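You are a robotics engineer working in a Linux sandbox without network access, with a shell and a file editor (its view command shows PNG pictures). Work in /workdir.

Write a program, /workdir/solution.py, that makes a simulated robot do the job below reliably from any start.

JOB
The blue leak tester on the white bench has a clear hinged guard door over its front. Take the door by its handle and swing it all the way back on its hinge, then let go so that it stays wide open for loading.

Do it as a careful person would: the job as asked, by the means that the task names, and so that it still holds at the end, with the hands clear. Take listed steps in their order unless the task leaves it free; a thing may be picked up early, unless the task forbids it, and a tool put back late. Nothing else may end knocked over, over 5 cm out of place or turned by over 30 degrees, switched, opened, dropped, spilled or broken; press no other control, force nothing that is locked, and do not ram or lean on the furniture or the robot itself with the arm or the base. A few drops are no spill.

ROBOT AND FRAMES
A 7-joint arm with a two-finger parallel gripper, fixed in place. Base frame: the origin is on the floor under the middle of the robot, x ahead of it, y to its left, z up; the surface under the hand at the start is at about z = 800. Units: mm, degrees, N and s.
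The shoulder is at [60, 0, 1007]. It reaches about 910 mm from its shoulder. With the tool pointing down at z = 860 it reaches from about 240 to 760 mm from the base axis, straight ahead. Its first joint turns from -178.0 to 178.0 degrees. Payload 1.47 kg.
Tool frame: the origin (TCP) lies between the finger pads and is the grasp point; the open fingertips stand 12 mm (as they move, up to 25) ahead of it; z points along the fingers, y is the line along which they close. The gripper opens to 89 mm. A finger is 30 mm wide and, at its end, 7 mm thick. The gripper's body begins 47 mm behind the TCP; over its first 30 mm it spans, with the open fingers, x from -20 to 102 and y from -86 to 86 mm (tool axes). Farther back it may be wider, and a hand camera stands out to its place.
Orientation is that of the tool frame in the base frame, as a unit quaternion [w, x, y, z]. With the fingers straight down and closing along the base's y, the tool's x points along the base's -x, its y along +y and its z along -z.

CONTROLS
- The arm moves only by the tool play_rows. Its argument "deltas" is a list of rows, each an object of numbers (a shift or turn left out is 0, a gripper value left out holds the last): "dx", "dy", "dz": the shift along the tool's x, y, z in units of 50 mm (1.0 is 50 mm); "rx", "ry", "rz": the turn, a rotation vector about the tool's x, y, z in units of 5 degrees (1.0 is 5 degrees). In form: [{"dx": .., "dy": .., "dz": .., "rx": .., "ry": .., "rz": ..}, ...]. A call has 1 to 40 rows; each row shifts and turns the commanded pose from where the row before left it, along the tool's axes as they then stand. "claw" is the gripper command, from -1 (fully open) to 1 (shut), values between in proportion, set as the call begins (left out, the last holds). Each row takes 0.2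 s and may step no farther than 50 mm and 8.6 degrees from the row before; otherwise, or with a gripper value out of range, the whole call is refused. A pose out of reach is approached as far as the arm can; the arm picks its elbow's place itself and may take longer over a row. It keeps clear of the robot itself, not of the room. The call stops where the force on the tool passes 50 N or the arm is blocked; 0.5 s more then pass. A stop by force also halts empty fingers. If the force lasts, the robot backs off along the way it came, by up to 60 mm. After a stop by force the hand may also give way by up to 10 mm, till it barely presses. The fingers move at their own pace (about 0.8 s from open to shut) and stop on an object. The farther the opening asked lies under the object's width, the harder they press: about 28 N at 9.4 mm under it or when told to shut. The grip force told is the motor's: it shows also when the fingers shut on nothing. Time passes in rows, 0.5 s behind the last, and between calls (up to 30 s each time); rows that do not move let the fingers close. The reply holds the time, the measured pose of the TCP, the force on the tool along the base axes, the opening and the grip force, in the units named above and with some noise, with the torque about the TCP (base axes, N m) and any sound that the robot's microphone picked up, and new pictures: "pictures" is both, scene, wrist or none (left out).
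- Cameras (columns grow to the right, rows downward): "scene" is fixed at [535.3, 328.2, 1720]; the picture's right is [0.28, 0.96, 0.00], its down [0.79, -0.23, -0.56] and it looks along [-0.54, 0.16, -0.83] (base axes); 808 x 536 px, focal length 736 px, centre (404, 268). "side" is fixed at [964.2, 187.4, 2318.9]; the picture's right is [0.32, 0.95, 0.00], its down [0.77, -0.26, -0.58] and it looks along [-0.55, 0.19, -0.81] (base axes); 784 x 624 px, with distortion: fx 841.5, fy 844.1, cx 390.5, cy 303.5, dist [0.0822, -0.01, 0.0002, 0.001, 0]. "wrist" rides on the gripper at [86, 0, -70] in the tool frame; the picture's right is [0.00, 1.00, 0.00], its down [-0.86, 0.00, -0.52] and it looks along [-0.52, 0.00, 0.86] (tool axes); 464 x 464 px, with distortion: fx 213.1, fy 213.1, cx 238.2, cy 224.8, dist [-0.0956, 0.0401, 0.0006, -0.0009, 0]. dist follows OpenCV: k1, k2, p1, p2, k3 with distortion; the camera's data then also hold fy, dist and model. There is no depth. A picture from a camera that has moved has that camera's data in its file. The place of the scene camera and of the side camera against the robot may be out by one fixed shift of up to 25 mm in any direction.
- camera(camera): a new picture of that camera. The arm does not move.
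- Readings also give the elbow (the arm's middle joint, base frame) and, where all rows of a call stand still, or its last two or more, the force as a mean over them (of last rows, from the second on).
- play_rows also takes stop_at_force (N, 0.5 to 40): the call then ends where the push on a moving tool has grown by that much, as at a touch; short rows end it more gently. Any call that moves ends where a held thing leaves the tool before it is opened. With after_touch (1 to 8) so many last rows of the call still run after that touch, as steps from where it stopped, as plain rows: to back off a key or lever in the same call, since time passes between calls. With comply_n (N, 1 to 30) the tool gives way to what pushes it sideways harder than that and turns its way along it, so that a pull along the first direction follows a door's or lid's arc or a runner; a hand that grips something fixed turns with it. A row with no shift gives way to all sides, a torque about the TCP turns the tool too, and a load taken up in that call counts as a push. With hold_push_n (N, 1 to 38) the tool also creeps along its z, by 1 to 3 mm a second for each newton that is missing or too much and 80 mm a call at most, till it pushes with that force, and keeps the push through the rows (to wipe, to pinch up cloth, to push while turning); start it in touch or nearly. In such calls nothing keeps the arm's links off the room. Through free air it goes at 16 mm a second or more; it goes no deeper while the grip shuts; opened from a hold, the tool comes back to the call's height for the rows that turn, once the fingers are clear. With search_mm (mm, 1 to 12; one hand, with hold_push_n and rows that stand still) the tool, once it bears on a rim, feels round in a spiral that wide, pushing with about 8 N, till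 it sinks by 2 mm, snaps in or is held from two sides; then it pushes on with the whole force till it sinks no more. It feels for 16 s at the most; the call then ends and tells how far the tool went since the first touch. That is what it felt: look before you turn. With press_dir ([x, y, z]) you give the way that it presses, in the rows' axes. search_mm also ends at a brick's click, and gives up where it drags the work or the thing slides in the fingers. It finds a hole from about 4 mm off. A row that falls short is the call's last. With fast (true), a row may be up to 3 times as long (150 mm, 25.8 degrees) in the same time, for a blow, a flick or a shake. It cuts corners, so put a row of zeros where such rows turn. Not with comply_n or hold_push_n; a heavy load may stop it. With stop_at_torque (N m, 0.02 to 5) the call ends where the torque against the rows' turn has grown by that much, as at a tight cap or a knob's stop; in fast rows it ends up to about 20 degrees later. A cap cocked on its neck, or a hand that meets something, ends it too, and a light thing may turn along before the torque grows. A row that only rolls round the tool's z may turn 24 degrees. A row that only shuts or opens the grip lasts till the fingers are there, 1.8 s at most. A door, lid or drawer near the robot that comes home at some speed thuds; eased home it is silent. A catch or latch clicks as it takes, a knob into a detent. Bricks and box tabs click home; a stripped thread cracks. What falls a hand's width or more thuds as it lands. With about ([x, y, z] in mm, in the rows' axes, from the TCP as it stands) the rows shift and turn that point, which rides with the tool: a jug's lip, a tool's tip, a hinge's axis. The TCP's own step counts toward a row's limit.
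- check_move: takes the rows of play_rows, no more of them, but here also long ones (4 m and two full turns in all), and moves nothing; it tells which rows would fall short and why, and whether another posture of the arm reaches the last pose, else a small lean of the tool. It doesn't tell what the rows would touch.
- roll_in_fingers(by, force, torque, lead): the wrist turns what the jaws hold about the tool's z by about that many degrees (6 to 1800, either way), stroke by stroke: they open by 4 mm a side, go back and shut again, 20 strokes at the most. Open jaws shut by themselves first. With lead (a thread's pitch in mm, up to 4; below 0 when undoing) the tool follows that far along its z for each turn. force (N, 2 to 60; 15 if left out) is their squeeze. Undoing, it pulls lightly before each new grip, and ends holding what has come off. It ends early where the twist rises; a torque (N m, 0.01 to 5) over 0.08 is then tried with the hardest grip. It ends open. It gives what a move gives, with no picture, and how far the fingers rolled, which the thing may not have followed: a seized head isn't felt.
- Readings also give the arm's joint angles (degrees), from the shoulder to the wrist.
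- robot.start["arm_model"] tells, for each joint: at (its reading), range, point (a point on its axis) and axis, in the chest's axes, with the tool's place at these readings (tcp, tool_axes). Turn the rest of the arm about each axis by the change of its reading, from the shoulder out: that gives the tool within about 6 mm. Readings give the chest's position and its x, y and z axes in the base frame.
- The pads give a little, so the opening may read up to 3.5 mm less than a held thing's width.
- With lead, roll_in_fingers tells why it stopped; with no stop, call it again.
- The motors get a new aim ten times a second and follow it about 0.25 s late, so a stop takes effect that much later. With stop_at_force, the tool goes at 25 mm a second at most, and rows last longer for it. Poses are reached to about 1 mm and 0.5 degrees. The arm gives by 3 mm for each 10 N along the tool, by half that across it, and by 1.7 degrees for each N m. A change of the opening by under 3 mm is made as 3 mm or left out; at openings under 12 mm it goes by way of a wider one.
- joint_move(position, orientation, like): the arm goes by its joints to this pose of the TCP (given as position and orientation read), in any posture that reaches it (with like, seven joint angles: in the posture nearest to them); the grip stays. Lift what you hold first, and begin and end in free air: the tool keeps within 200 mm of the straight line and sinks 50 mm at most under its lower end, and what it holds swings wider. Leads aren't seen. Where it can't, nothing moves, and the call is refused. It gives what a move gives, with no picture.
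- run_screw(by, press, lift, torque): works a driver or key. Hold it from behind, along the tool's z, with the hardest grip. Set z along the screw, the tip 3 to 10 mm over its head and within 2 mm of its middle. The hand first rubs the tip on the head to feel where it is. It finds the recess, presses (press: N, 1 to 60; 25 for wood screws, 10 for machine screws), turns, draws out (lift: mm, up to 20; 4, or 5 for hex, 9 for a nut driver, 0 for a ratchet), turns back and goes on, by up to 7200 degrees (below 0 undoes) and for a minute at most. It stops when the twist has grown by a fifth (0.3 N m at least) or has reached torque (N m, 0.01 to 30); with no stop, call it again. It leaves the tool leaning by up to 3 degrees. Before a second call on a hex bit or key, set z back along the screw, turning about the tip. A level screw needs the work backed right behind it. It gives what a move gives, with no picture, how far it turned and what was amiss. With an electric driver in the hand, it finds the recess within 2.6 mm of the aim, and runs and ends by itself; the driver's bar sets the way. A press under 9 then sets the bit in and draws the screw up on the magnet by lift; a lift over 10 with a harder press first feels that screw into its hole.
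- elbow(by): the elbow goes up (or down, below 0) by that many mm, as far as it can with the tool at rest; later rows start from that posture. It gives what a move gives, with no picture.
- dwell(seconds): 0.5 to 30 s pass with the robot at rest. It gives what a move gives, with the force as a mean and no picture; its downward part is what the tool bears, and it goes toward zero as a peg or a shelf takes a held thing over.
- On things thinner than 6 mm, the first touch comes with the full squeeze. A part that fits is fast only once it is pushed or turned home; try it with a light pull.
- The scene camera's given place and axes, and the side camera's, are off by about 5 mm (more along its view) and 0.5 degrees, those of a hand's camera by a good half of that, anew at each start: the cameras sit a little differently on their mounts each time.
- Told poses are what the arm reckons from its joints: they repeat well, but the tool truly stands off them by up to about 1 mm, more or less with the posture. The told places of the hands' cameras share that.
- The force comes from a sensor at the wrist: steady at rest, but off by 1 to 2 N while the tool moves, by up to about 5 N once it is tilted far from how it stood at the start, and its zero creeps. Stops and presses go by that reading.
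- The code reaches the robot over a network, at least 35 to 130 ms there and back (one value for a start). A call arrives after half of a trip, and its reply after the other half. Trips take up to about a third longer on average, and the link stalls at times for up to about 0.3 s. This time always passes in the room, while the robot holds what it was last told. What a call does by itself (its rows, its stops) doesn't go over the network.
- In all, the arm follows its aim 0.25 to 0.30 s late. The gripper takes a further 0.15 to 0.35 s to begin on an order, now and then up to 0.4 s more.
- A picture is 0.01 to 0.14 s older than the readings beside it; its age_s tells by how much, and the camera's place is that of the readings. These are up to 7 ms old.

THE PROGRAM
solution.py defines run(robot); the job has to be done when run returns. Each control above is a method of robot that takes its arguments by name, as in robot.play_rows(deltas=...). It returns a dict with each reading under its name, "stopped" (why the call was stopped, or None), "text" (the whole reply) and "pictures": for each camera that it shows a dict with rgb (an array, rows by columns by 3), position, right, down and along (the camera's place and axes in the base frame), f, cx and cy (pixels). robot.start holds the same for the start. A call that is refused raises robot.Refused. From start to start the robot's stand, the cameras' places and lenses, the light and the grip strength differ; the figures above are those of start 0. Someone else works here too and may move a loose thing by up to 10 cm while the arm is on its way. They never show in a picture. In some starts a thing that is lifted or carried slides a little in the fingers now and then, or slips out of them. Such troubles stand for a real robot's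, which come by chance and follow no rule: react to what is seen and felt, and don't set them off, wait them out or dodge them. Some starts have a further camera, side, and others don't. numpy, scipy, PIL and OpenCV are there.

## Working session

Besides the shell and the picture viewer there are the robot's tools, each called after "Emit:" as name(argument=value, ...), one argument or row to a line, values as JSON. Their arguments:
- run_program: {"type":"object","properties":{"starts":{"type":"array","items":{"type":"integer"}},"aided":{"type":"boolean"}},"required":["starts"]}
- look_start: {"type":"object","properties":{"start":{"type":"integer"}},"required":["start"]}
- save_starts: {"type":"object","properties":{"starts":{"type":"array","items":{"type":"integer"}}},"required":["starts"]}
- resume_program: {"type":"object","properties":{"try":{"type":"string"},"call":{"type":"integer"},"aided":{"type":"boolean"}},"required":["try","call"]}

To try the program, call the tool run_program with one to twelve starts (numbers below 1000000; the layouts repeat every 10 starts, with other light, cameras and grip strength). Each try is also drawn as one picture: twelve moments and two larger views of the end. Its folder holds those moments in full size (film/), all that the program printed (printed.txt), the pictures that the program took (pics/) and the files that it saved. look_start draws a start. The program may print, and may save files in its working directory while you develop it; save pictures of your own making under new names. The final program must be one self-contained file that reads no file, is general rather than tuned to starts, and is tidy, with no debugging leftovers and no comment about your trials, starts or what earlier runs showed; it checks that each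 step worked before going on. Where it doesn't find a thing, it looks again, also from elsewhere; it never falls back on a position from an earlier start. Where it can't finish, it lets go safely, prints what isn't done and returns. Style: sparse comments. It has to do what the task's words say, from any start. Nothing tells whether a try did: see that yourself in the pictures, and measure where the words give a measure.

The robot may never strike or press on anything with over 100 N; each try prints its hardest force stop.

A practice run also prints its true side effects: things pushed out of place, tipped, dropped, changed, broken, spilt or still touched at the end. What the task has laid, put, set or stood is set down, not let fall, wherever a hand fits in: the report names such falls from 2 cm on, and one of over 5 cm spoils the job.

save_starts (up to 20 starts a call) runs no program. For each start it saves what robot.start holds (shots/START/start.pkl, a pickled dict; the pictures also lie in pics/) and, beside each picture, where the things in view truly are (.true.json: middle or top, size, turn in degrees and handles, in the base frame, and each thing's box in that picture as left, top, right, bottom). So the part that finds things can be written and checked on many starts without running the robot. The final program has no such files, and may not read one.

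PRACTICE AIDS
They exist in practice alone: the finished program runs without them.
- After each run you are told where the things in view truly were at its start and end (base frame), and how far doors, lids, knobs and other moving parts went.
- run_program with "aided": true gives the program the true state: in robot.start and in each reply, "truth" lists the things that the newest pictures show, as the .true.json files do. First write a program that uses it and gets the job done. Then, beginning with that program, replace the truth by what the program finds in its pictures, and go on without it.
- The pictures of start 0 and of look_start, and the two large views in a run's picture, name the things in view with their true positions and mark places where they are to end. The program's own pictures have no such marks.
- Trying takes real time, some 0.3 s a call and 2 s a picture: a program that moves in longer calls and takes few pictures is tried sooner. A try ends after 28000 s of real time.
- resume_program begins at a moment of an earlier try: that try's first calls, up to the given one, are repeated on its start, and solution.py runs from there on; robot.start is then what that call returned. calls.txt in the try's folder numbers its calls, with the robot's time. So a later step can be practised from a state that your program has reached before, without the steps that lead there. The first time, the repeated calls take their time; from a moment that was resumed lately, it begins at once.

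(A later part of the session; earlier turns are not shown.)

Emit:
run_program(
  starts=[101,212,323,434,545,656,767,878,989,1090,2347,5678],
)

```text
start 101: the program ran to its end; ended at 83 s after 35 calls; force stops 0; side effects: none; picture: runs/006_start101/film.png
truly, at the start (base frame, mm): tester guard door middle [144.0, 767.0, 1021.0], turned to 0.0 degrees (shut 0.0, open 115.0); measuring jug middle [620.0, 600.0, 962.0], turned -20.0 degrees
truly, at the end (base frame, mm): tester guard door middle [362.0, 624.0, 1021.0], turned to 115.0 degrees (shut 0.0, open 115.0); measuring jug middle [620.0, 600.0, 962.0], turned -20.0 degrees; lid middle [620.0, 800.0, 1105.0], turned 5.0 degrees; hydraulic oil bottle middle [620.0, 800.0, 1001.0], turned 5.0 degrees
truly, parts that move: tester guard door turns from 0 (shut) to 115 (open) degrees: 0 at the start, 0 to 115 on the way, 115 at the end; tester start button slides from 0 (shut) to 3 (open) mm: -0 at the start, -0 to -0 on the way, -0 at the end; tester switch turns from 0 (shut) to 90 (open) degrees: 0 at the start, 0 to 0 on the way, 0 at the end; tester stop button slides from 0 (shut) to 3 (open) mm: -0 at the start, -0 to -0 on the way, -0 at the end; sealing ram slides from 0 (shut) to 85 (open) mm: -0 at the start, -0 to -0 on the way, -0 at the end; press ram slides from 0 (shut) to 44 (open) mm: 0 at the start, 0 to 0 on the way, 0 at the end; press lever turns from 0 (shut) to 120 (open) degrees: 0 at the start, 0 to 0 on the way, 0 at the end; top tool cabinet drawer slides from 0 (shut) to 375 (open) mm: 0 at the start, 0 to 0 on the way, 0 at the end
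The guard door stands open at its stop, about 115 degrees round.

start 212: the program ran to its end; ended at 82 s after 35 calls; force stops 0; side effects: none; picture: runs/006_start212/film.png
truly, at the start (base frame, mm): tester guard door middle [144.0, 667.0, 1021.0], turned to 0.0 degrees (shut 0.0, open 115.0); measuring jug middle [620.0, 500.0, 962.0], turned -20.0 degrees
truly, at the end (base frame, mm): tester guard door middle [362.0, 524.0, 1021.0], turned to 115.0 degrees (shut 0.0, open 115.0); measuring jug middle [620.0, 500.0, 962.0], turned -20.0 degrees; lid middle [620.0, 700.0, 1105.0], turned 5.0 degrees; hydraulic oil bottle middle [620.0, 700.0, 1001.0], turned 5.0 degrees
truly, parts that move: tester guard door turns from 0 (shut) to 115 (open) degrees: 0 at the start, 0 to 115 on the way, 115 at the end; sealing ram slides from 0 (shut) to 85 (open) mm: -0 at the start, -0 to -0 on the way, -0 at the end; press lever turns from 0 (shut) to 120 (open) degrees: 0 at the start, 0 to 0 on the way, 0 at the end; press ram slides from 0 (shut) to 44 (open) mm: 0 at the start, 0 to 0 on the way, 0 at the end; tester start button slides from 0 (shut) to 3 (open) mm: -0 at the start, -0 to -0 on the way, -0 at the end; tester switch turns from 0 (shut) to 90 (open) degrees: 0 at the start, 0 to 0 on the way, 0 at the end; tester stop button slides from 0 (shut) to 3 (open) mm: -0 at the start, -0 to -0 on the way, -0 at the end; top tool cabinet drawer slides from 0 (shut) to 375 (open) mm: 0 at the start, 0 to 0 on the way, 0 at the end
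The guard door stands open at its stop, about 115 degrees round.

start 323: the program ran to its end; ended at 80 s after 33 calls; force stops 0; side effects: none; picture: runs/006_start323/film.png
truly, at the start (base frame, mm): tester guard door middle [144.0, 717.0, 1021.0], turned to 0.0 degrees (shut 0.0, open 115.0); press ram middle [-180.0, 750.0, 1036.0], slid to 0.0 (shut 0.0, open 44.0)
truly, at the end (base frame, mm): tester guard door middle [362.0, 574.0, 1021.0], turned to 115.0 degrees (shut 0.0, open 115.0); measuring jug middle [620.0, 550.0, 962.0], turned -20.0 degrees; lid middle [620.0, 750.0, 1105.0], turned 5.0 degrees; hydraulic oil bottle middle [620.0, 750.0, 1001.0], turned 5.0 degrees
truly, parts that move: tester guard door turns from 0 (shut) to 115 (open) degrees: 0 at the start, 0 to 115 on the way, 115 at the end; press ram slides from 0 (shut) to 44 (open) mm: 0 at the start, 0 to 0 on the way, 0 at the end; tester switch turns from 0 (shut) to 90 (open) degrees: 0 at the start, 0 to 0 on the way, 0 at the end; tester start button slides from 0 (shut) to 3 (open) mm: -0 at the start, -0 to -0 on the way, -0 at the end; sealing ram slides from 0 (shut) to 85 (open) mm: -0 at the start, -0 to -0 on the way, -0 at the end; tester stop button slides from 0 (shut) to 3 (open) mm: -0 at the start, -0 to -0 on the way, -0 at the end; press lever turns from 0 (shut) to 120 (open) degrees: 0 at the start, 0 to 0 on the way, 0 at the end
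The guard door stands open at its stop, about 115 degrees round.

start 434: the program ran to its end; ended at 85 s after 35 calls; force stops 0; side effects: none; picture: runs/006_start434/film.png
truly, at the start (base frame, mm): tester guard door middle [194.0, 717.0, 1021.0], turned to 0.0 degrees (shut 0.0, open 115.0)
truly, at the end (base frame, mm): tester guard door middle [412.0, 574.0, 1021.0], turned to 115.0 degrees (shut 0.0, open 115.0); measuring jug middle [670.0, 550.0, 962.0], turned -20.0 degrees; lid middle [670.0, 750.0, 1105.0], turned 5.0 degrees; hydraulic oil bottle middle [670.0, 750.0, 1001.0], turned 5.0 degrees
truly, parts that move: tester guard door turns from 0 (shut) to 115 (open) degrees: 0 at the start, 0 to 115 on the way, 115 at the end; tester start button slides from 0 (shut) to 3 (open) mm: -0 at the start, -0 to -0 on the way, -0 at the end; tester switch turns from 0 (shut) to 90 (open) degrees: 0 at the start, 0 to 0 on the way, 0 at the end; tester stop button slides from 0 (shut) to 3 (open) mm: -0 at the start, -0 to -0 on the way, -0 at the end; sealing ram slides from 0 (shut) to 85 (open) mm: -0 at the start, -0 to -0 on the way, -0 at the end; press ram slides from 0 (shut) to 44 (open) mm: 0 at the start, 0 to 0 on the way, 0 at the end; press lever turns from 0 (shut) to 120 (open) degrees: 0 at the start, 0 to 0 on the way, 0 at the end; top tool cabinet drawer slides from 0 (shut) to 375 (open) mm: 0 at the start, 0 to 0 on the way, 0 at the end
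The guard door stands open at its stop, about 115 degrees round.

start 545: the program ran to its end; ended at 85 s after 34 calls; force stops 0; side effects: none; picture: runs/006_start545/film.png
truly, at the start (base frame, mm): tester guard door middle [144.0, 767.0, 1021.0], turned to 0.0 degrees (shut 0.0, open 115.0)
truly, at the end (base frame, mm): tester guard door middle [362.0, 624.0, 1021.0], turned to 115.0 degrees (shut 0.0, open 115.0); measuring jug middle [620.0, 600.0, 962.0], turned -20.0 degrees; lid middle [620.0, 800.0, 1105.0], turned 5.0 degrees; hydraulic oil bottle middle [620.0, 800.0, 1001.0], turned 5.0 degrees
truly, parts that move: tester guard door turns from 0 (shut) to 115 (open) degrees: 0 at the start, 0 to 115 on the way, 115 at the end; tester start button slides from 0 (shut) to 3 (open) mm: -0 at the start, -0 to -0 on the way, -0 at the end; tester switch turns from 0 (shut) to 90 (open) degrees: 0 at the start, 0 to 0 on the way, 0 at the end; tester stop button slides from 0 (shut) to 3 (open) mm: -0 at the start, -0 to -0 on the way, -0 at the end; sealing ram slides from 0 (shut) to 85 (open) mm: -0 at the start, -0 to -0 on the way, -0 at the end; press ram slides from 0 (shut) to 44 (open) mm: 0 at the start, 0 to 0 on the way, 0 at the end; press lever turns from 0 (shut) to 120 (open) degrees: 0 at the start, 0 to 0 on the way, 0 at the end; top tool cabinet drawer slides from 0 (shut) to 375 (open) mm: 0 at the start, 0 to 0 on the way, 0 at the end
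The guard door stands open at its stop, about 115 degrees round.

start 656: the program ran to its end; ended at 83 s after 37 calls; force stops 0; side effects: none; picture: runs/006_start656/film.png
truly, at the start (base frame, mm): tester guard door middle [144.0, 667.0, 1021.0], turned to 0.0 degrees (shut 0.0, open 115.0)
truly, at the end (base frame, mm): tester guard door middle [361.0, 524.0, 1021.0], turned to 114.9 degrees (shut 0.0, open 115.0); measuring jug middle [620.0, 500.0, 962.0], turned -20.0 degrees; lid middle [620.0, 700.0, 1105.0], turned 5.0 degrees; hydraulic oil bottle middle [620.0, 700.0, 1001.0], turned 5.0 degrees
truly, parts that move: tester guard door turns from 0 (shut) to 115 (open) degrees: 0 at the start, 0 to 115 on the way, 114.9 at the end; sealing ram slides from 0 (shut) to 85 (open) mm: -0 at the start, -0 to -0 on the way, -0 at the end; press lever turns from 0 (shut) to 120 (open) degrees: 0 at the start, 0 to 0 on the way, 0 at the end; press ram slides from 0 (shut) to 44 (open) mm: 0 at the start, 0 to 0 on the way, 0 at the end; tester start button slides from 0 (shut) to 3 (open) mm: -0 at the start, -0 to -0 on the way, -0 at the end; tester switch turns from 0 (shut) to 90 (open) degrees: 0 at the start, 0 to 0 on the way, 0 at the end; tester stop button slides from 0 (shut) to 3 (open) mm: -0 at the start, -0 to -0 on the way, -0 at the end; top tool cabinet drawer slides from 0 (shut) to 375 (open) mm: 0 at the start, 0 to 0 on the way, 0 at the end
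The guard door stands open at its stop, about 114 degrees round.

start 767: the program ran to its end; ended at 84 s after 35 calls; force stops 0; side effects: none; picture: runs/006_start767/film.png
truly, at the start (base frame, mm): tester guard door middle [144.0, 717.0, 1021.0], turned to 0.0 degrees (shut 0.0, open 115.0); press ram middle [-180.0, 750.0, 1036.0], slid to 0.0 (shut 0.0, open 44.0)
truly, at the end (base frame, mm): tester guard door middle [362.0, 574.0, 1021.0], turned to 115.0 degrees (shut 0.0, open 115.0); measuring jug middle [620.0, 550.0, 962.0], turned -20.0 degrees; lid middle [620.0, 750.0, 1105.0], turned 5.0 degrees; hydraulic oil bottle middle [620.0, 750.0, 1001.0], turned 5.0 degrees
truly, parts that move: tester guard door turns from 0 (shut) to 115 (open) degrees: 0 at the start, 0 to 115 on the way, 115 at the end; press ram slides from 0 (shut) to 44 (open) mm: 0 at the start, 0 to 0 on the way, 0 at the end; sealing ram slides from 0 (shut) to 85 (open) mm: -0 at the start, -0 to -0 on the way, -0 at the end; tester start button slides from 0 (shut) to 3 (open) mm: -0 at the start, -0 to -0 on the way, -0 at the end; tester switch turns from 0 (shut) to 90 (open) degrees: 0 at the start, 0 to 0 on the way, 0 at the end; tester stop button slides from 0 (shut) to 3 (open) mm: -0 at the start, -0 to -0 on the way, -0 at the end; press lever turns from 0 (shut) to 120 (open) degrees: 0 at the start, 0 to 0 on the way, 0 at the end
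The guard door stands open at its stop, about 115 degrees round.

start 878: the program ran to its end; ended at 87 s after 40 calls; force stops 0; side effects: none; picture: runs/006_start878/film.png
truly, at the start (base frame, mm): tester guard door middle [194.0, 717.0, 1021.0], turned to 0.0 degrees (shut 0.0, open 115.0)
truly, at the end (base frame, mm): tester guard door middle [412.0, 574.0, 1021.0], turned to 115.0 degrees (shut 0.0, open 115.0); measuring jug middle [670.0, 550.0, 962.0], turned -20.0 degrees; lid middle [670.0, 750.0, 1105.0], turned 5.0 degrees; hydraulic oil bottle middle [670.0, 750.0, 1001.0], turned 5.0 degrees
truly, parts that move: tester guard door turns from 0 (shut) to 115 (open) degrees: 0 at the start, 0 to 115 on the way, 115 at the end; tester start button slides from 0 (shut) to 3 (open) mm: -0 at the start, -0 to -0 on the way, -0 at the end; tester switch turns from 0 (shut) to 90 (open) degrees: 0 at the start, 0 to 0 on the way, 0 at the end; sealing ram slides from 0 (shut) to 85 (open) mm: -0 at the start, -0 to -0 on the way, -0 at the end; tester stop button slides from 0 (shut) to 3 (open) mm: -0 at the start, -0 to -0 on the way, -0 at the end; press ram slides from 0 (shut) to 44 (open) mm: 0 at the start, 0 to 0 on the way, 0 at the end; press lever turns from 0 (shut) to 120 (open) degrees: 0 at the start, 0 to 0 on the way, 0 at the end; top tool cabinet drawer slides from 0 (shut) to 375 (open) mm: 0 at the start, 0 to 0 on the way, 0 at the end
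The guard door stands open at its stop, about 116 degrees round.

start 989: the program ran to its end; ended at 89 s after 38 calls; force stops 0; side effects: none; picture: runs/006_start989/film.png
truly, at the start (base frame, mm): tester guard door middle [144.0, 767.0, 1021.0], turned to 0.0 degrees (shut 0.0, open 115.0)
truly, at the end (base frame, mm): tester guard door middle [362.0, 624.0, 1021.0], turned to 115.0 degrees (shut 0.0, open 115.0); measuring jug middle [620.0, 600.0, 962.0], turned -20.0 degrees; lid middle [620.0, 800.0, 1105.0], turned 5.0 degrees; hydraulic oil bottle middle [620.0, 800.0, 1001.0], turned 5.0 degrees
truly, parts that move: tester guard door turns from 0 (shut) to 115 (open) degrees: 0 at the start, 0 to 115 on the way, 115 at the end; tester start button slides from 0 (shut) to 3 (open) mm: -0 at the start, -0 to -0 on the way, -0 at the end; tester switch turns from 0 (shut) to 90 (open) degrees: 0 at the start, 0 to 0 on the way, 0 at the end; sealing ram slides from 0 (shut) to 85 (open) mm: -0 at the start, -0 to -0 on the way, -0 at the end; tester stop button slides from 0 (shut) to 3 (open) mm: -0 at the start, -0 to -0 on the way, -0 at the end; press ram slides from 0 (shut) to 44 (open) mm: 0 at the start, 0 to 0 on the way, 0 at the end; press lever turns from 0 (shut) to 120 (open) degrees: 0 at the start, 0 to 0 on the way, 0 at the end; top tool cabinet drawer slides from 0 (shut) to 375 (open) mm: 0 at the start, 0 to 0 on the way, 0 at the end
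The guard door stands open at its stop, about 116 degrees round.

start 1090: the program ran to its end; ended at 81 s after 33 calls; force stops 0; side effects: none; picture: runs/006_start1090/film.png
truly, at the start (base frame, mm): tester guard door middle [194.0, 717.0, 1021.0], turned to 0.0 degrees (shut 0.0, open 115.0)
truly, at the end (base frame, mm): tester guard door middle [412.0, 574.0, 1021.0], turned to 115.0 degrees (shut 0.0, open 115.0); measuring jug middle [670.0, 550.0, 962.0], turned -20.0 degrees; lid middle [670.0, 750.0, 1105.0], turned 5.0 degrees; hydraulic oil bottle middle [670.0, 750.0, 1001.0], turned 5.0 degrees
truly, parts that move: tester guard door turns from 0 (shut) to 115 (open) degrees: 0 at the start, 0 to 115 on the way, 115 at the end; tester switch turns from 0 (shut) to 90 (open) degrees: 0 at the start, 0 to 0 on the way, 0 at the end; tester start button slides from 0 (shut) to 3 (open) mm: -0 at the start, -0 to -0 on the way, -0 at the end; tester stop button slides from 0 (shut) to 3 (open) mm: -0 at the start, -0 to -0 on the way, -0 at the end; sealing ram slides from 0 (shut) to 85 (open) mm: -0 at the start, -0 to -0 on the way, -0 at the end; press ram slides from 0 (shut) to 44 (open) mm: 0 at the start, 0 to 0 on the way, 0 at the end; press lever turns from 0 (shut) to 120 (open) degrees: 0 at the start, 0 to 0 on the way, 0 at the end; top tool cabinet drawer slides from 0 (shut) to 375 (open) mm: 0 at the start, 0 to 0 on the way, 0 at the end
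The guard door stands open at its stop, about 115 degrees round.

start 2347: the program ran to its end; ended at 82 s after 36 calls; force stops 0; side effects: none; picture: runs/006_start2347/film.png
truly, at the start (base frame, mm): tester guard door middle [144.0, 717.0, 1021.0], turned to 0.0 degrees (shut 0.0, open 115.0)
truly, at the end (base frame, mm): tester guard door middle [362.0, 574.0, 1021.0], turned to 115.0 degrees (shut 0.0, open 115.0); measuring jug middle [620.0, 550.0, 962.0], turned -20.0 degrees; lid middle [620.0, 750.0, 1105.0], turned 5.0 degrees
truly, parts that move: tester guard door turns from 0 (shut) to 115 (open) degrees: 0 at the start, 0 to 115 on the way, 115 at the end; sealing ram slides from 0 (shut) to 85 (open) mm: -0 at the start, -0 to -0 on the way, -0 at the end; tester start button slides from 0 (shut) to 3 (open) mm: -0 at the start, -0 to -0 on the way, -0 at the end; tester switch turns from 0 (shut) to 90 (open) degrees: 0 at the start, 0 to 0 on the way, 0 at the end; tester stop button slides from 0 (shut) to 3 (open) mm: -0 at the start, -0 to -0 on the way, -0 at the end; press ram slides from 0 (shut) to 44 (open) mm: 0 at the start, 0 to 0 on the way, 0 at the end; press lever turns from 0 (shut) to 120 (open) degrees: 0 at the start, 0 to 0 on the way, 0 at the end; top tool cabinet drawer slides from 0 (shut) to 375 (open) mm: 0 at the start, 0 to 0 on the way, 0 at the end
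The guard door stands open at its stop, about 115 degrees round.

start 5678: the program ran to its end; ended at 84 s after 35 calls; force stops 0; side effects: none; picture: runs/006_start5678/film.png
truly, at the start (base frame, mm): tester guard door middle [194.0, 717.0, 1021.0], turned to 0.0 degrees (shut 0.0, open 115.0)
truly, at the end (base frame, mm): tester guard door middle [412.0, 574.0, 1021.0], turned to 115.0 degrees (shut 0.0, open 115.0); measuring jug middle [670.0, 550.0, 962.0], turned -20.0 degrees; lid middle [670.0, 750.0, 1105.0], turned 5.0 degrees; hydraulic oil bottle middle [670.0, 750.0, 1001.0], turned 5.0 degrees
truly, parts that move: tester guard door turns from 0 (shut) to 115 (open) degrees: 0 at the start, 0 to 115 on the way, 115 at the end; tester switch turns from 0 (shut) to 90 (open) degrees: 0 at the start, 0 to 0 on the way, 0 at the end; tester start button slides from 0 (shut) to 3 (open) mm: -0 at the start, -0 to -0 on the way, -0 at the end; tester stop button slides from 0 (shut) to 3 (open) mm: -0 at the start, -0 to -0 on the way, -0 at the end; sealing ram slides from 0 (shut) to 85 (open) mm: -0 at the start, -0 to -0 on the way, -0 at the end; press ram slides from 0 (shut) to 44 (open) mm: 0 at the start, 0 to 0 on the way, 0 at the end; press lever turns from 0 (shut) to 120 (open) degrees: 0 at the start, 0 to 0 on the way, 0 at the end; top tool cabinet drawer slides from 0 (shut) to 375 (open) mm: 0 at the start, 0 to 0 on the way, 0 at the end
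The guard door stands open at its stop, about 115 degrees round.
```

```bash
cd /workdir && cmp solution.py dev/core.py && wc -l solution.py && cat solution.py && ls runs | tail -20
```

```text
431 solution.py
"""Swing the leak tester's guard door fully open by its handle and leave it there.

The handle is found by fitting its shape to the yellow in the pictures. The hand grips the
upright bar from the front and swivels round it as the door turns, which keeps the far end
of the swing within reach.
"""
from collections import namedtuple

import cv2
import numpy as np
from scipy.optimize import least_squares
from scipy.spatial.transform import Rotation

# The door's build in mm. Handle frame: origin mid-bar, x into the door, y to the left, z up.
BAR_RADIUS = 6.0
LEG_HEIGHT = 55.0
LEG_LENGTH = 33.5
BEND_RADIUS = 12.0
HINGE = np.array([34.0, -263.0, 0.0])
TRAVEL = 115.0

SHOULDER = np.array([60.0, 0.0, 1007.0])
UP = np.array([0.0, 0.0, 1.0])
ARM_GIVE = np.array([0.15, 0.25, 0.3])  # mm per N along the tool's axes
FULL_OPENING, GRIP_OPENING, RELEASE_OPENING = 89.0, 34.0, 26.0
SWIVEL = (-80.0, 20.0)  # how far the fingers may point off square to the pane
STANDOFF = 85.0
GOOD_MATCH = 0.72
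SURVEY_HEIGHT = 1240.0

Handle = namedtuple("Handle", "place heading score")


def turn(degrees):
    return Rotation.from_euler("z", degrees, degrees=True).as_matrix()


def bearing(vector):
    return float(np.degrees(np.arctan2(vector[1], vector[0])))


def wrap(degrees):
    return (degrees + 180.0) % 360.0 - 180.0


def centre_line():
    bend = np.linspace(0, np.pi / 2, 10, endpoint=False)
    corner = LEG_HEIGHT - BEND_RADIUS
    upper = np.array([(0, 0, z) for z in np.arange(1, corner, 2)]
                     + [(BEND_RADIUS * (1 - np.cos(a)), 0, corner + BEND_RADIUS * np.sin(a)) for a in bend]
                     + [(x, 0, LEG_HEIGHT) for x in np.linspace(BEND_RADIUS, LEG_LENGTH, 12)])
    return np.vstack([upper, upper * [1, 1, -1]])


CENTRE_LINE = centre_line()


class View:
    """The yellow pixels of one picture, as rays from its camera."""

    def __init__(self, picture):
        self.picture = picture
        self.origin = np.array(picture["position"], float)
        self.pixel = 1.0 / picture["f"]
        r, g, b = np.moveaxis(np.asarray(picture["rgb"], np.float32), 2, 0)
        chroma = r - b
        vivid = (chroma > 0.5 * r) & (chroma > 35)
        mask = (vivid & (g - b > 0.56 * chroma) & (g - b < 1.05 * chroma)).astype(np.uint8)
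        _, labels, stats, _ = cv2.connectedComponentsWithStats(mask)
        rows, cols = np.nonzero((labels > 0) & (stats[labels, cv2.CC_STAT_AREA] >= 25))
        self.rays = self.rays_through(cols, rows)
        self.blob = labels[rows, cols]
        self.rim = cv2.erode(mask, cv2.getStructuringElement(cv2.MORPH_CROSS, (3, 3)))[rows, cols] == 0

    def rays_through(self, cols, rows):
        p = self.picture
        if len(cols) == 0:
            return np.zeros((0, 3))
        lens = np.array([[p["f"], 0, p["cx"]], [0, p.get("fy", p["f"]), p["cy"]], [0, 0, 1]], float)
        pixels = np.c_[cols, rows].astype(float).reshape(-1, 1, 2)
        flat = cv2.undistortPoints(pixels, lens, np.array(p.get("dist", np.zeros(5)), float))[:, 0]
        rays = np.c_[flat, np.ones(len(flat))] @ np.array([p["right"], p["down"], p["along"]], float)
        return rays / np.linalg.norm(rays, axis=1, keepdims=True)

    def gaps(self, rays, place, heading):
        """Distance from each ray to each point of the handle's centre line."""
        points = CENTRE_LINE @ turn(heading).T + place - self.origin
        return np.sqrt(np.maximum((points ** 2).sum(1) - (rays @ points.T) ** 2, 0))

    def near(self, rays, place):
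        towards = place - self.origin
        return rays[rays @ towards > np.sqrt(max(towards @ towards - 110.0 ** 2, 0))]

    def match(self, place, heading):
        """1 where yellow covers the whole handle and nothing beside it."""
        gaps = self.gaps(self.near(self.rays, place), place, heading)
        if len(gaps) == 0:
            return 0.0
        off = gaps.min(1)
        covered = np.mean(gaps.min(0) < 0.5 * BAR_RADIUS)
        return covered * np.sum(off < BAR_RADIUS + 1.5) / max(np.sum(off < 30), 1)

    def guesses(self):
        """Rough handle poses that would explain each yellow patch."""
        for label in np.unique(self.blob):
            rays = self.rays[self.blob == label]
            middle = rays.mean(0) / np.linalg.norm(rays.mean(0))
            rays = rays[::len(rays) // 150 + 1]
            tried = []
            for heading in range(0, 360, 30):
                places = [self.origin + d * middle - turn(heading) @ CENTRE_LINE.mean(0)
                          for d in np.geomspace(130, 2400, 45)]
                for place in filter(in_workspace, places):
                    gaps = self.gaps(rays, place, heading)
                    misfit = np.maximum(gaps.min(1) - BAR_RADIUS, 0).mean() + gaps.min(0).mean()
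                    tried.append((misfit, heading, place))
            best = {}
            for misfit, heading, place in sorted(tried, key=lambda t: t[0]):
                if misfit < 12 and len(best) < 4:
                    best.setdefault(heading, place)
            yield from ((place, heading) for heading, place in best.items())


def in_workspace(place):
    return 300 < np.hypot(*(place - SHOULDER)[:2]) < 900 and 850 < place[2] < 1250


def fit_handle(views, place, heading):
    """Refine a handle pose so that its outline lies on the rim of the yellow in all views."""
    x = np.r_[place, heading]
    for window, scale in ((25.0, 3.0), (11.0, 0.7)):
        rims = []
        for view in views:
            rays = view.near(view.rays[view.rim], x[:3])
            rays = rays[view.gaps(rays, x[:3], x[3]).min(1) < window]
            inset = 0.8 * view.pixel * np.linalg.norm(x[:3] - view.origin)
            rims.append((view, rays[::len(rays) // 300 + 1], BAR_RADIUS - inset))
        if sum(len(rays) for _, rays, _ in rims) < 20:
            return Handle(x[:3], x[3], 0.0)
        x = least_squares(
            lambda y: np.concatenate([v.gaps(rays, y[:3], y[3]).min(1) - radius for v, rays, radius in rims]),
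            x, loss="cauchy", f_scale=scale, max_nfev=30).x
    return Handle(x[:3], x[3], float(np.mean([v.match(x[:3], x[3]) for v in views])))


def find_handle(views):
    """The handle pose that best explains all the views, or None."""
    fits = [fit_handle(views, *fit_handle([view], *guess)[:2]) for view in views for guess in view.guesses()]
    fits = [f for f in fits if f.score >= GOOD_MATCH and in_workspace(f.place)]
    return max(fits, key=lambda f: f.score, default=None)


def tool_axes(yaw, pitch=0.0):
    """Fingers pointing along yaw and tipped down by pitch, closing level, camera on top."""
    c, s = np.cos(np.radians(pitch)), np.sin(np.radians(pitch))
    return turn(yaw) @ np.array([[s, 0, c], [0, -1, 0], [c, 0, -s]])


def ahead(yaw):
    return turn(yaw)[:, 0]


class Unfinished(Exception):
    pass


class Hand:
    def __init__(self, robot):
        self.robot = robot
        self.state = robot.start
        self.tare = np.zeros(3)

    @property
    def place(self):
        return np.array(self.state["position"], float)

    @property
    def axes(self):
        return Rotation.from_quat(np.roll(self.state["orientation"], -1)).as_matrix()

    @property
    def yaw(self):
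        return bearing(self.axes[:, 2])

    @property
    def load(self):
        return np.array(self.state.get("mean force", self.state["force"]), float) - self.tare

    @property
    def holds_bar(self):
        return abs(self.state["gripper_width"] - 2 * BAR_RADIUS) < 4.5 and self.state["grasp_force"] > 5

    def follow(self, poses, step=30.0, **options):
        """Move through the poses; False if the move was stopped."""
        place, axes, rows = self.place, self.axes, []
        for goal, goal_axes in poses:
            twist = Rotation.from_matrix(axes.T @ goal_axes).as_rotvec(degrees=True)
            count = int(np.ceil(max(np.linalg.norm(goal - place) / step, np.linalg.norm(twist) / 6, 1)))
            for _ in range(count):
                row = np.r_[axes.T @ (goal - place) / count / 50, twist / count / 5]
                rows.append(dict(zip(("dx", "dy", "dz", "rx", "ry", "rz"), row.tolist())))
                axes = axes @ Rotation.from_rotvec(twist / count, degrees=True).as_matrix()
            place = goal
        rows += [{}, {}]
        for first in range(0, len(rows), 40):
            self.state = self.robot.play_rows(deltas=rows[first:first + 40], **options)
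            if self.state["stopped"]:
                return False
        return True

    def go(self, place, axes=None, **options):
        """Move straight to a pose; False if the hand did not get there."""
        free = self.follow([(place, self.axes if axes is None else axes)], **options)
        return free and np.linalg.norm(self.place - place) < 4

    def take_posture(self, place, axes):
        """Elbow up and wrist bent to the left, a posture that lasts through the whole swing."""
        like = [bearing(place - SHOULDER) - 15, -25, -10, 130, 85, 65, -110]
        orientation = np.roll(Rotation.from_matrix(axes).as_quat(), 1)
        try:
            self.state = self.robot.joint_move(position=place.tolist(), orientation=orientation.tolist(), like=like)
        except self.robot.Refused:
            return self.go(place, axes)
        return np.linalg.norm(self.place - place) < 10

    def set_opening(self, width):
        self.state = self.robot.play_rows(deltas=[{}] * 8, claw=1 - 2 * width / FULL_OPENING)

    def zero_load(self):
        self.tare = self.tare + self.load

    def rise(self):
        if self.place[2] < SURVEY_HEIGHT - 100:
            self.go(np.r_[self.place[:2], SURVEY_HEIGHT], stop_at_force=10)

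    def ease(self):
        """Give way to the load on the hand until little is left."""
        for _ in range(4):
            if np.linalg.norm(self.load) < 3:
                return
            self.follow([(self.place + self.axes @ (ARM_GIVE * (self.axes.T @ self.load)), self.axes)])

    def look(self):
        return View(self.robot.camera(camera="wrist")["pictures"]["wrist"])


class Door:
    def __init__(self, shut):
        self.shut = shut
        self.hinge = shut.place + turn(shut.heading) @ HINGE
        self.new_grip()

    def new_grip(self):
        self.prior, self.track = self.hinge[:2], []

    def angle(self, place):
        return wrap(bearing(place - self.hinge) - bearing(self.shut.place - self.hinge))

    def is_on_arc(self, place):
        arm = place - self.hinge
        return abs(np.hypot(*arm[:2]) - np.linalg.norm(HINGE)) < 25 and abs(arm[2]) < 25

    def grip_yaw(self, angle):
        """The hand keeps one direction as long as the pane leaves the fingers room for it."""
        square = self.shut.heading + angle
        return square + np.clip(wrap(bearing(self.hinge - SHOULDER) + 42 - square), *SWIVEL)

    def note(self, place):
        """Correct the hinge by a place that the gripped handle has passed."""
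        self.track.append(place[:2])

        def misfit(hinge):
            radii = np.linalg.norm(np.array(self.track) - hinge, axis=1)
            return np.r_[(radii - radii.mean()) / 1.5, (hinge - self.prior) / 6]

        self.hinge = np.r_[least_squares(misfit, self.hinge[:2]).x, self.hinge[2]]


def sightings(hand, towards):
    """Look from above the door's sweep, in ever other directions; yields each handle seen."""
    for offset in (0, -20, 25, -45, 50):
        direction = towards + offset
        spots = [np.r_[(SHOULDER + 420 * ahead(direction - side))[:2], SURVEY_HEIGHT] for side in (24, 8)]
        axes = tool_axes(direction + 26, 20)
        hand.rise()
        if not hand.take_posture(spots[0], axes):
            continue
        views = [hand.look()]
        hand.go(spots[1], axes)
        views.append(hand.look())
        handle = find_handle(views)
        if handle:
            yield handle, views


def first_bearing(hand):
    """Where to look first: towards the handle as the opening pictures show it."""
    fits = [find_handle([View(picture)]) for picture in hand.robot.start["pictures"].values()]
    best = max(filter(None, fits), key=lambda f: f.score, default=None)
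    return bearing((best.place if best else hand.place) - SHOULDER)


def measure(hand, handle, views):
    """Fit the handle again with two views from close in front of it; None if they do not bear it out."""
    headings = []
    for slant, distance, rise in ((40, 150, 40), (SWIVEL[1], STANDOFF, 0)):
        yaw = handle.heading + slant
        if not hand.go(handle.place - distance * ahead(yaw) + rise * UP, tool_axes(yaw)):
            return None
        views = views + [hand.look()]
        handle = fit_handle(views, handle.place, handle.heading)
        # A lone view's heading does not suffer from the camera's mounting error.
        alone = fit_handle(views[-1:], handle.place, handle.heading)
        if alone.score < GOOD_MATCH or np.linalg.norm(alone.place - handle.place) > 25:
            return None
        headings.append(alone.heading)
    return handle._replace(heading=float(np.mean(headings)))


def find_door(hand):
    for handle, views in sightings(hand, first_bearing(hand)):
        faces_robot = abs(wrap(handle.heading - bearing(handle.place - SHOULDER))) < 60
        handle = faces_robot and measure(hand, handle, views)
        if handle:
            return Door(handle)
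    raise Unfinished("the door's handle was not found")


def find_again(hand, door):
    views = [hand.look()]
    hand.go(hand.place + 40 * UP, stop_at_force=10)
    views.append(hand.look())
    for choice in (views, views[:1], views[1:]):
        handle = find_handle(choice)
        if handle and door.is_on_arc(handle.place):
            return handle
    for handle, _ in sightings(hand, bearing(door.hinge - SHOULDER)):
        if door.is_on_arc(handle.place):
            return handle
    raise Unfinished("the door's handle was not found again")


def grip(hand, handle, yaw):
    """Slide the open fingers round the bar and shut them; True if the bar is held."""
    axes = tool_axes(yaw)
    standoff = handle.place - STANDOFF * ahead(yaw)
    hand.set_opening(GRIP_OPENING)
    if np.hypot(*(standoff - hand.place)[:2]) > 60:
        hand.rise()
        hand.go(np.r_[standoff[:2], hand.place[2]], axes)
    if not hand.go(standoff, axes, stop_at_force=10):
        return False
    hand.zero_load()
    if not hand.go(handle.place - 2 * ahead(yaw), axes, step=5, stop_at_force=6):
        return False
    hand.set_opening(0)
    if hand.holds_bar:
        hand.ease()
    return hand.holds_bar


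def swing(hand, door):
    """Carry the handle round the hinge to the door's stop; False if the grip is lost first."""
    door.new_grip()
    stalled_at, force = -np.inf, 12
    for _ in range(40):
        door.note(hand.place)
        place, axes, angle = hand.place, hand.axes, door.angle(hand.place)
        if angle > TRAVEL + 12:
            return True
        to_go = TRAVEL - 6 - angle
        near_stop = to_go < 1
        stretch, rows = (5, 13) if near_stop or angle < 3 else (min(to_go, 12), 12)
        arc = [(door.hinge + turn(t) @ (place - door.hinge),
                turn(door.grip_yaw(angle + t) - door.grip_yaw(angle)) @ axes)
               for t in np.linspace(0, stretch, rows + 1)[1:]]
        free = hand.follow(arc, stop_at_force=7 if near_stop else force)
        if not hand.holds_bar:
            return False
        if free and np.linalg.norm(hand.place - arc[-1][0]) > 12:
            raise Unfinished("the arm cannot follow the door any farther")
        hand.ease()
        if free:
            continue
        # One stall may be a side load; a second at the same place is the door itself.
        angle = door.angle(hand.place)
        if angle - stalled_at < 1:
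            if angle > TRAVEL - 8:
                return True
            if force > 25:
                raise Unfinished(f"the door is blocked at {angle:.0f} degrees")
            force += 8
        stalled_at = angle
    raise Unfinished("the door does not get to its stop")


def let_go(hand):
    """Open just enough to free the bar and draw the fingers straight back; True once they are clear."""
    hand.set_opening(RELEASE_OPENING)
    start = hand.place
    hand.go(start - STANDOFF * hand.axes[:, 2], step=5, stop_at_force=8)
    return np.linalg.norm(hand.place - start) > 50


def open_door(hand):
    door = find_door(hand)
    handle = door.shut
    for _ in range(6):
        at_stop = grip(hand, handle, door.grip_yaw(door.angle(handle.place))) and swing(hand, door)
        left_at = door.angle(hand.place)
        if not (let_go(hand) or let_go(hand)):
            raise Unfinished("the fingers catch on their way back")
        handle = find_again(hand, door)
        if not door.track:  # never gripped, so the first sighting is in doubt
            door = Door(handle._replace(heading=door.shut.heading))
        angle = door.angle(handle.place)
        if at_stop and angle > left_at - 2.5:
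            if np.linalg.norm(hand.place - handle.place) < 150:
                hand.go(hand.place + 90 * ahead(hand.yaw + 145), stop_at_force=10)
            return angle
    raise Unfinished(f"it stands at about {angle:.0f} degrees")


def run(robot):
    hand = Hand(robot)
    try:
        print(f"The guard door stands open at its stop, about {open_door(hand):.0f} degrees round.")
    except (Unfinished, robot.Refused) as reason:
        if hand.state["gripper_width"] < RELEASE_OPENING - 5:
            let_go(hand)
        print(f"Not done, the guard door is not known to be fully open: {reason}.")
004_start0
004_start1
004_start2
004_start3
005_start13
005_start4
005_start5
005_start6
006_start101
006_start1090
006_start212
006_start2347
006_start323
006_start434
006_start545
006_start5678
006_start656
006_start767
006_start878
006_start989
```

View /workdir/runs/006_start878/film.png

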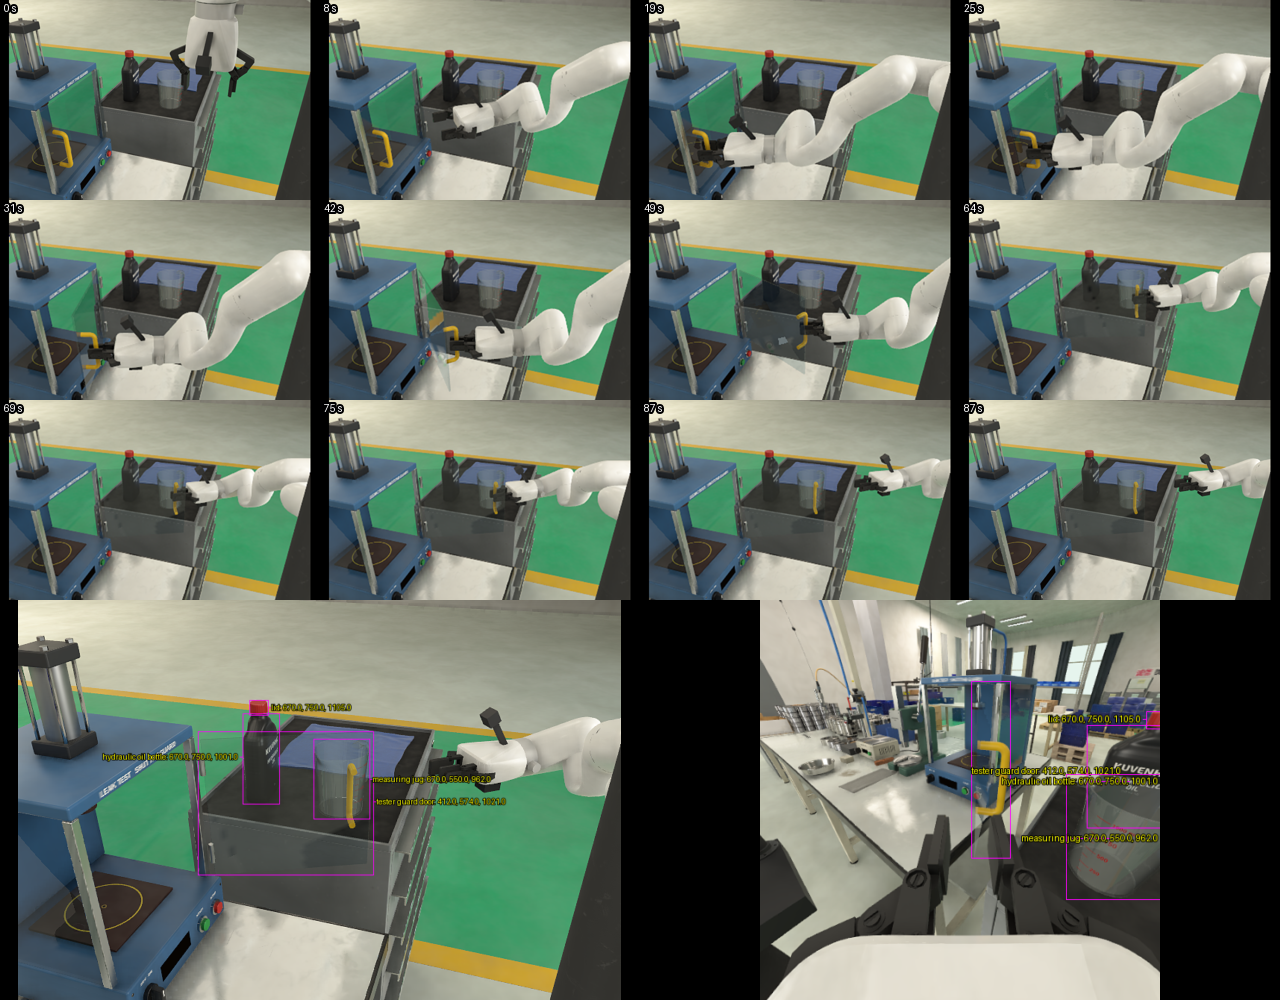

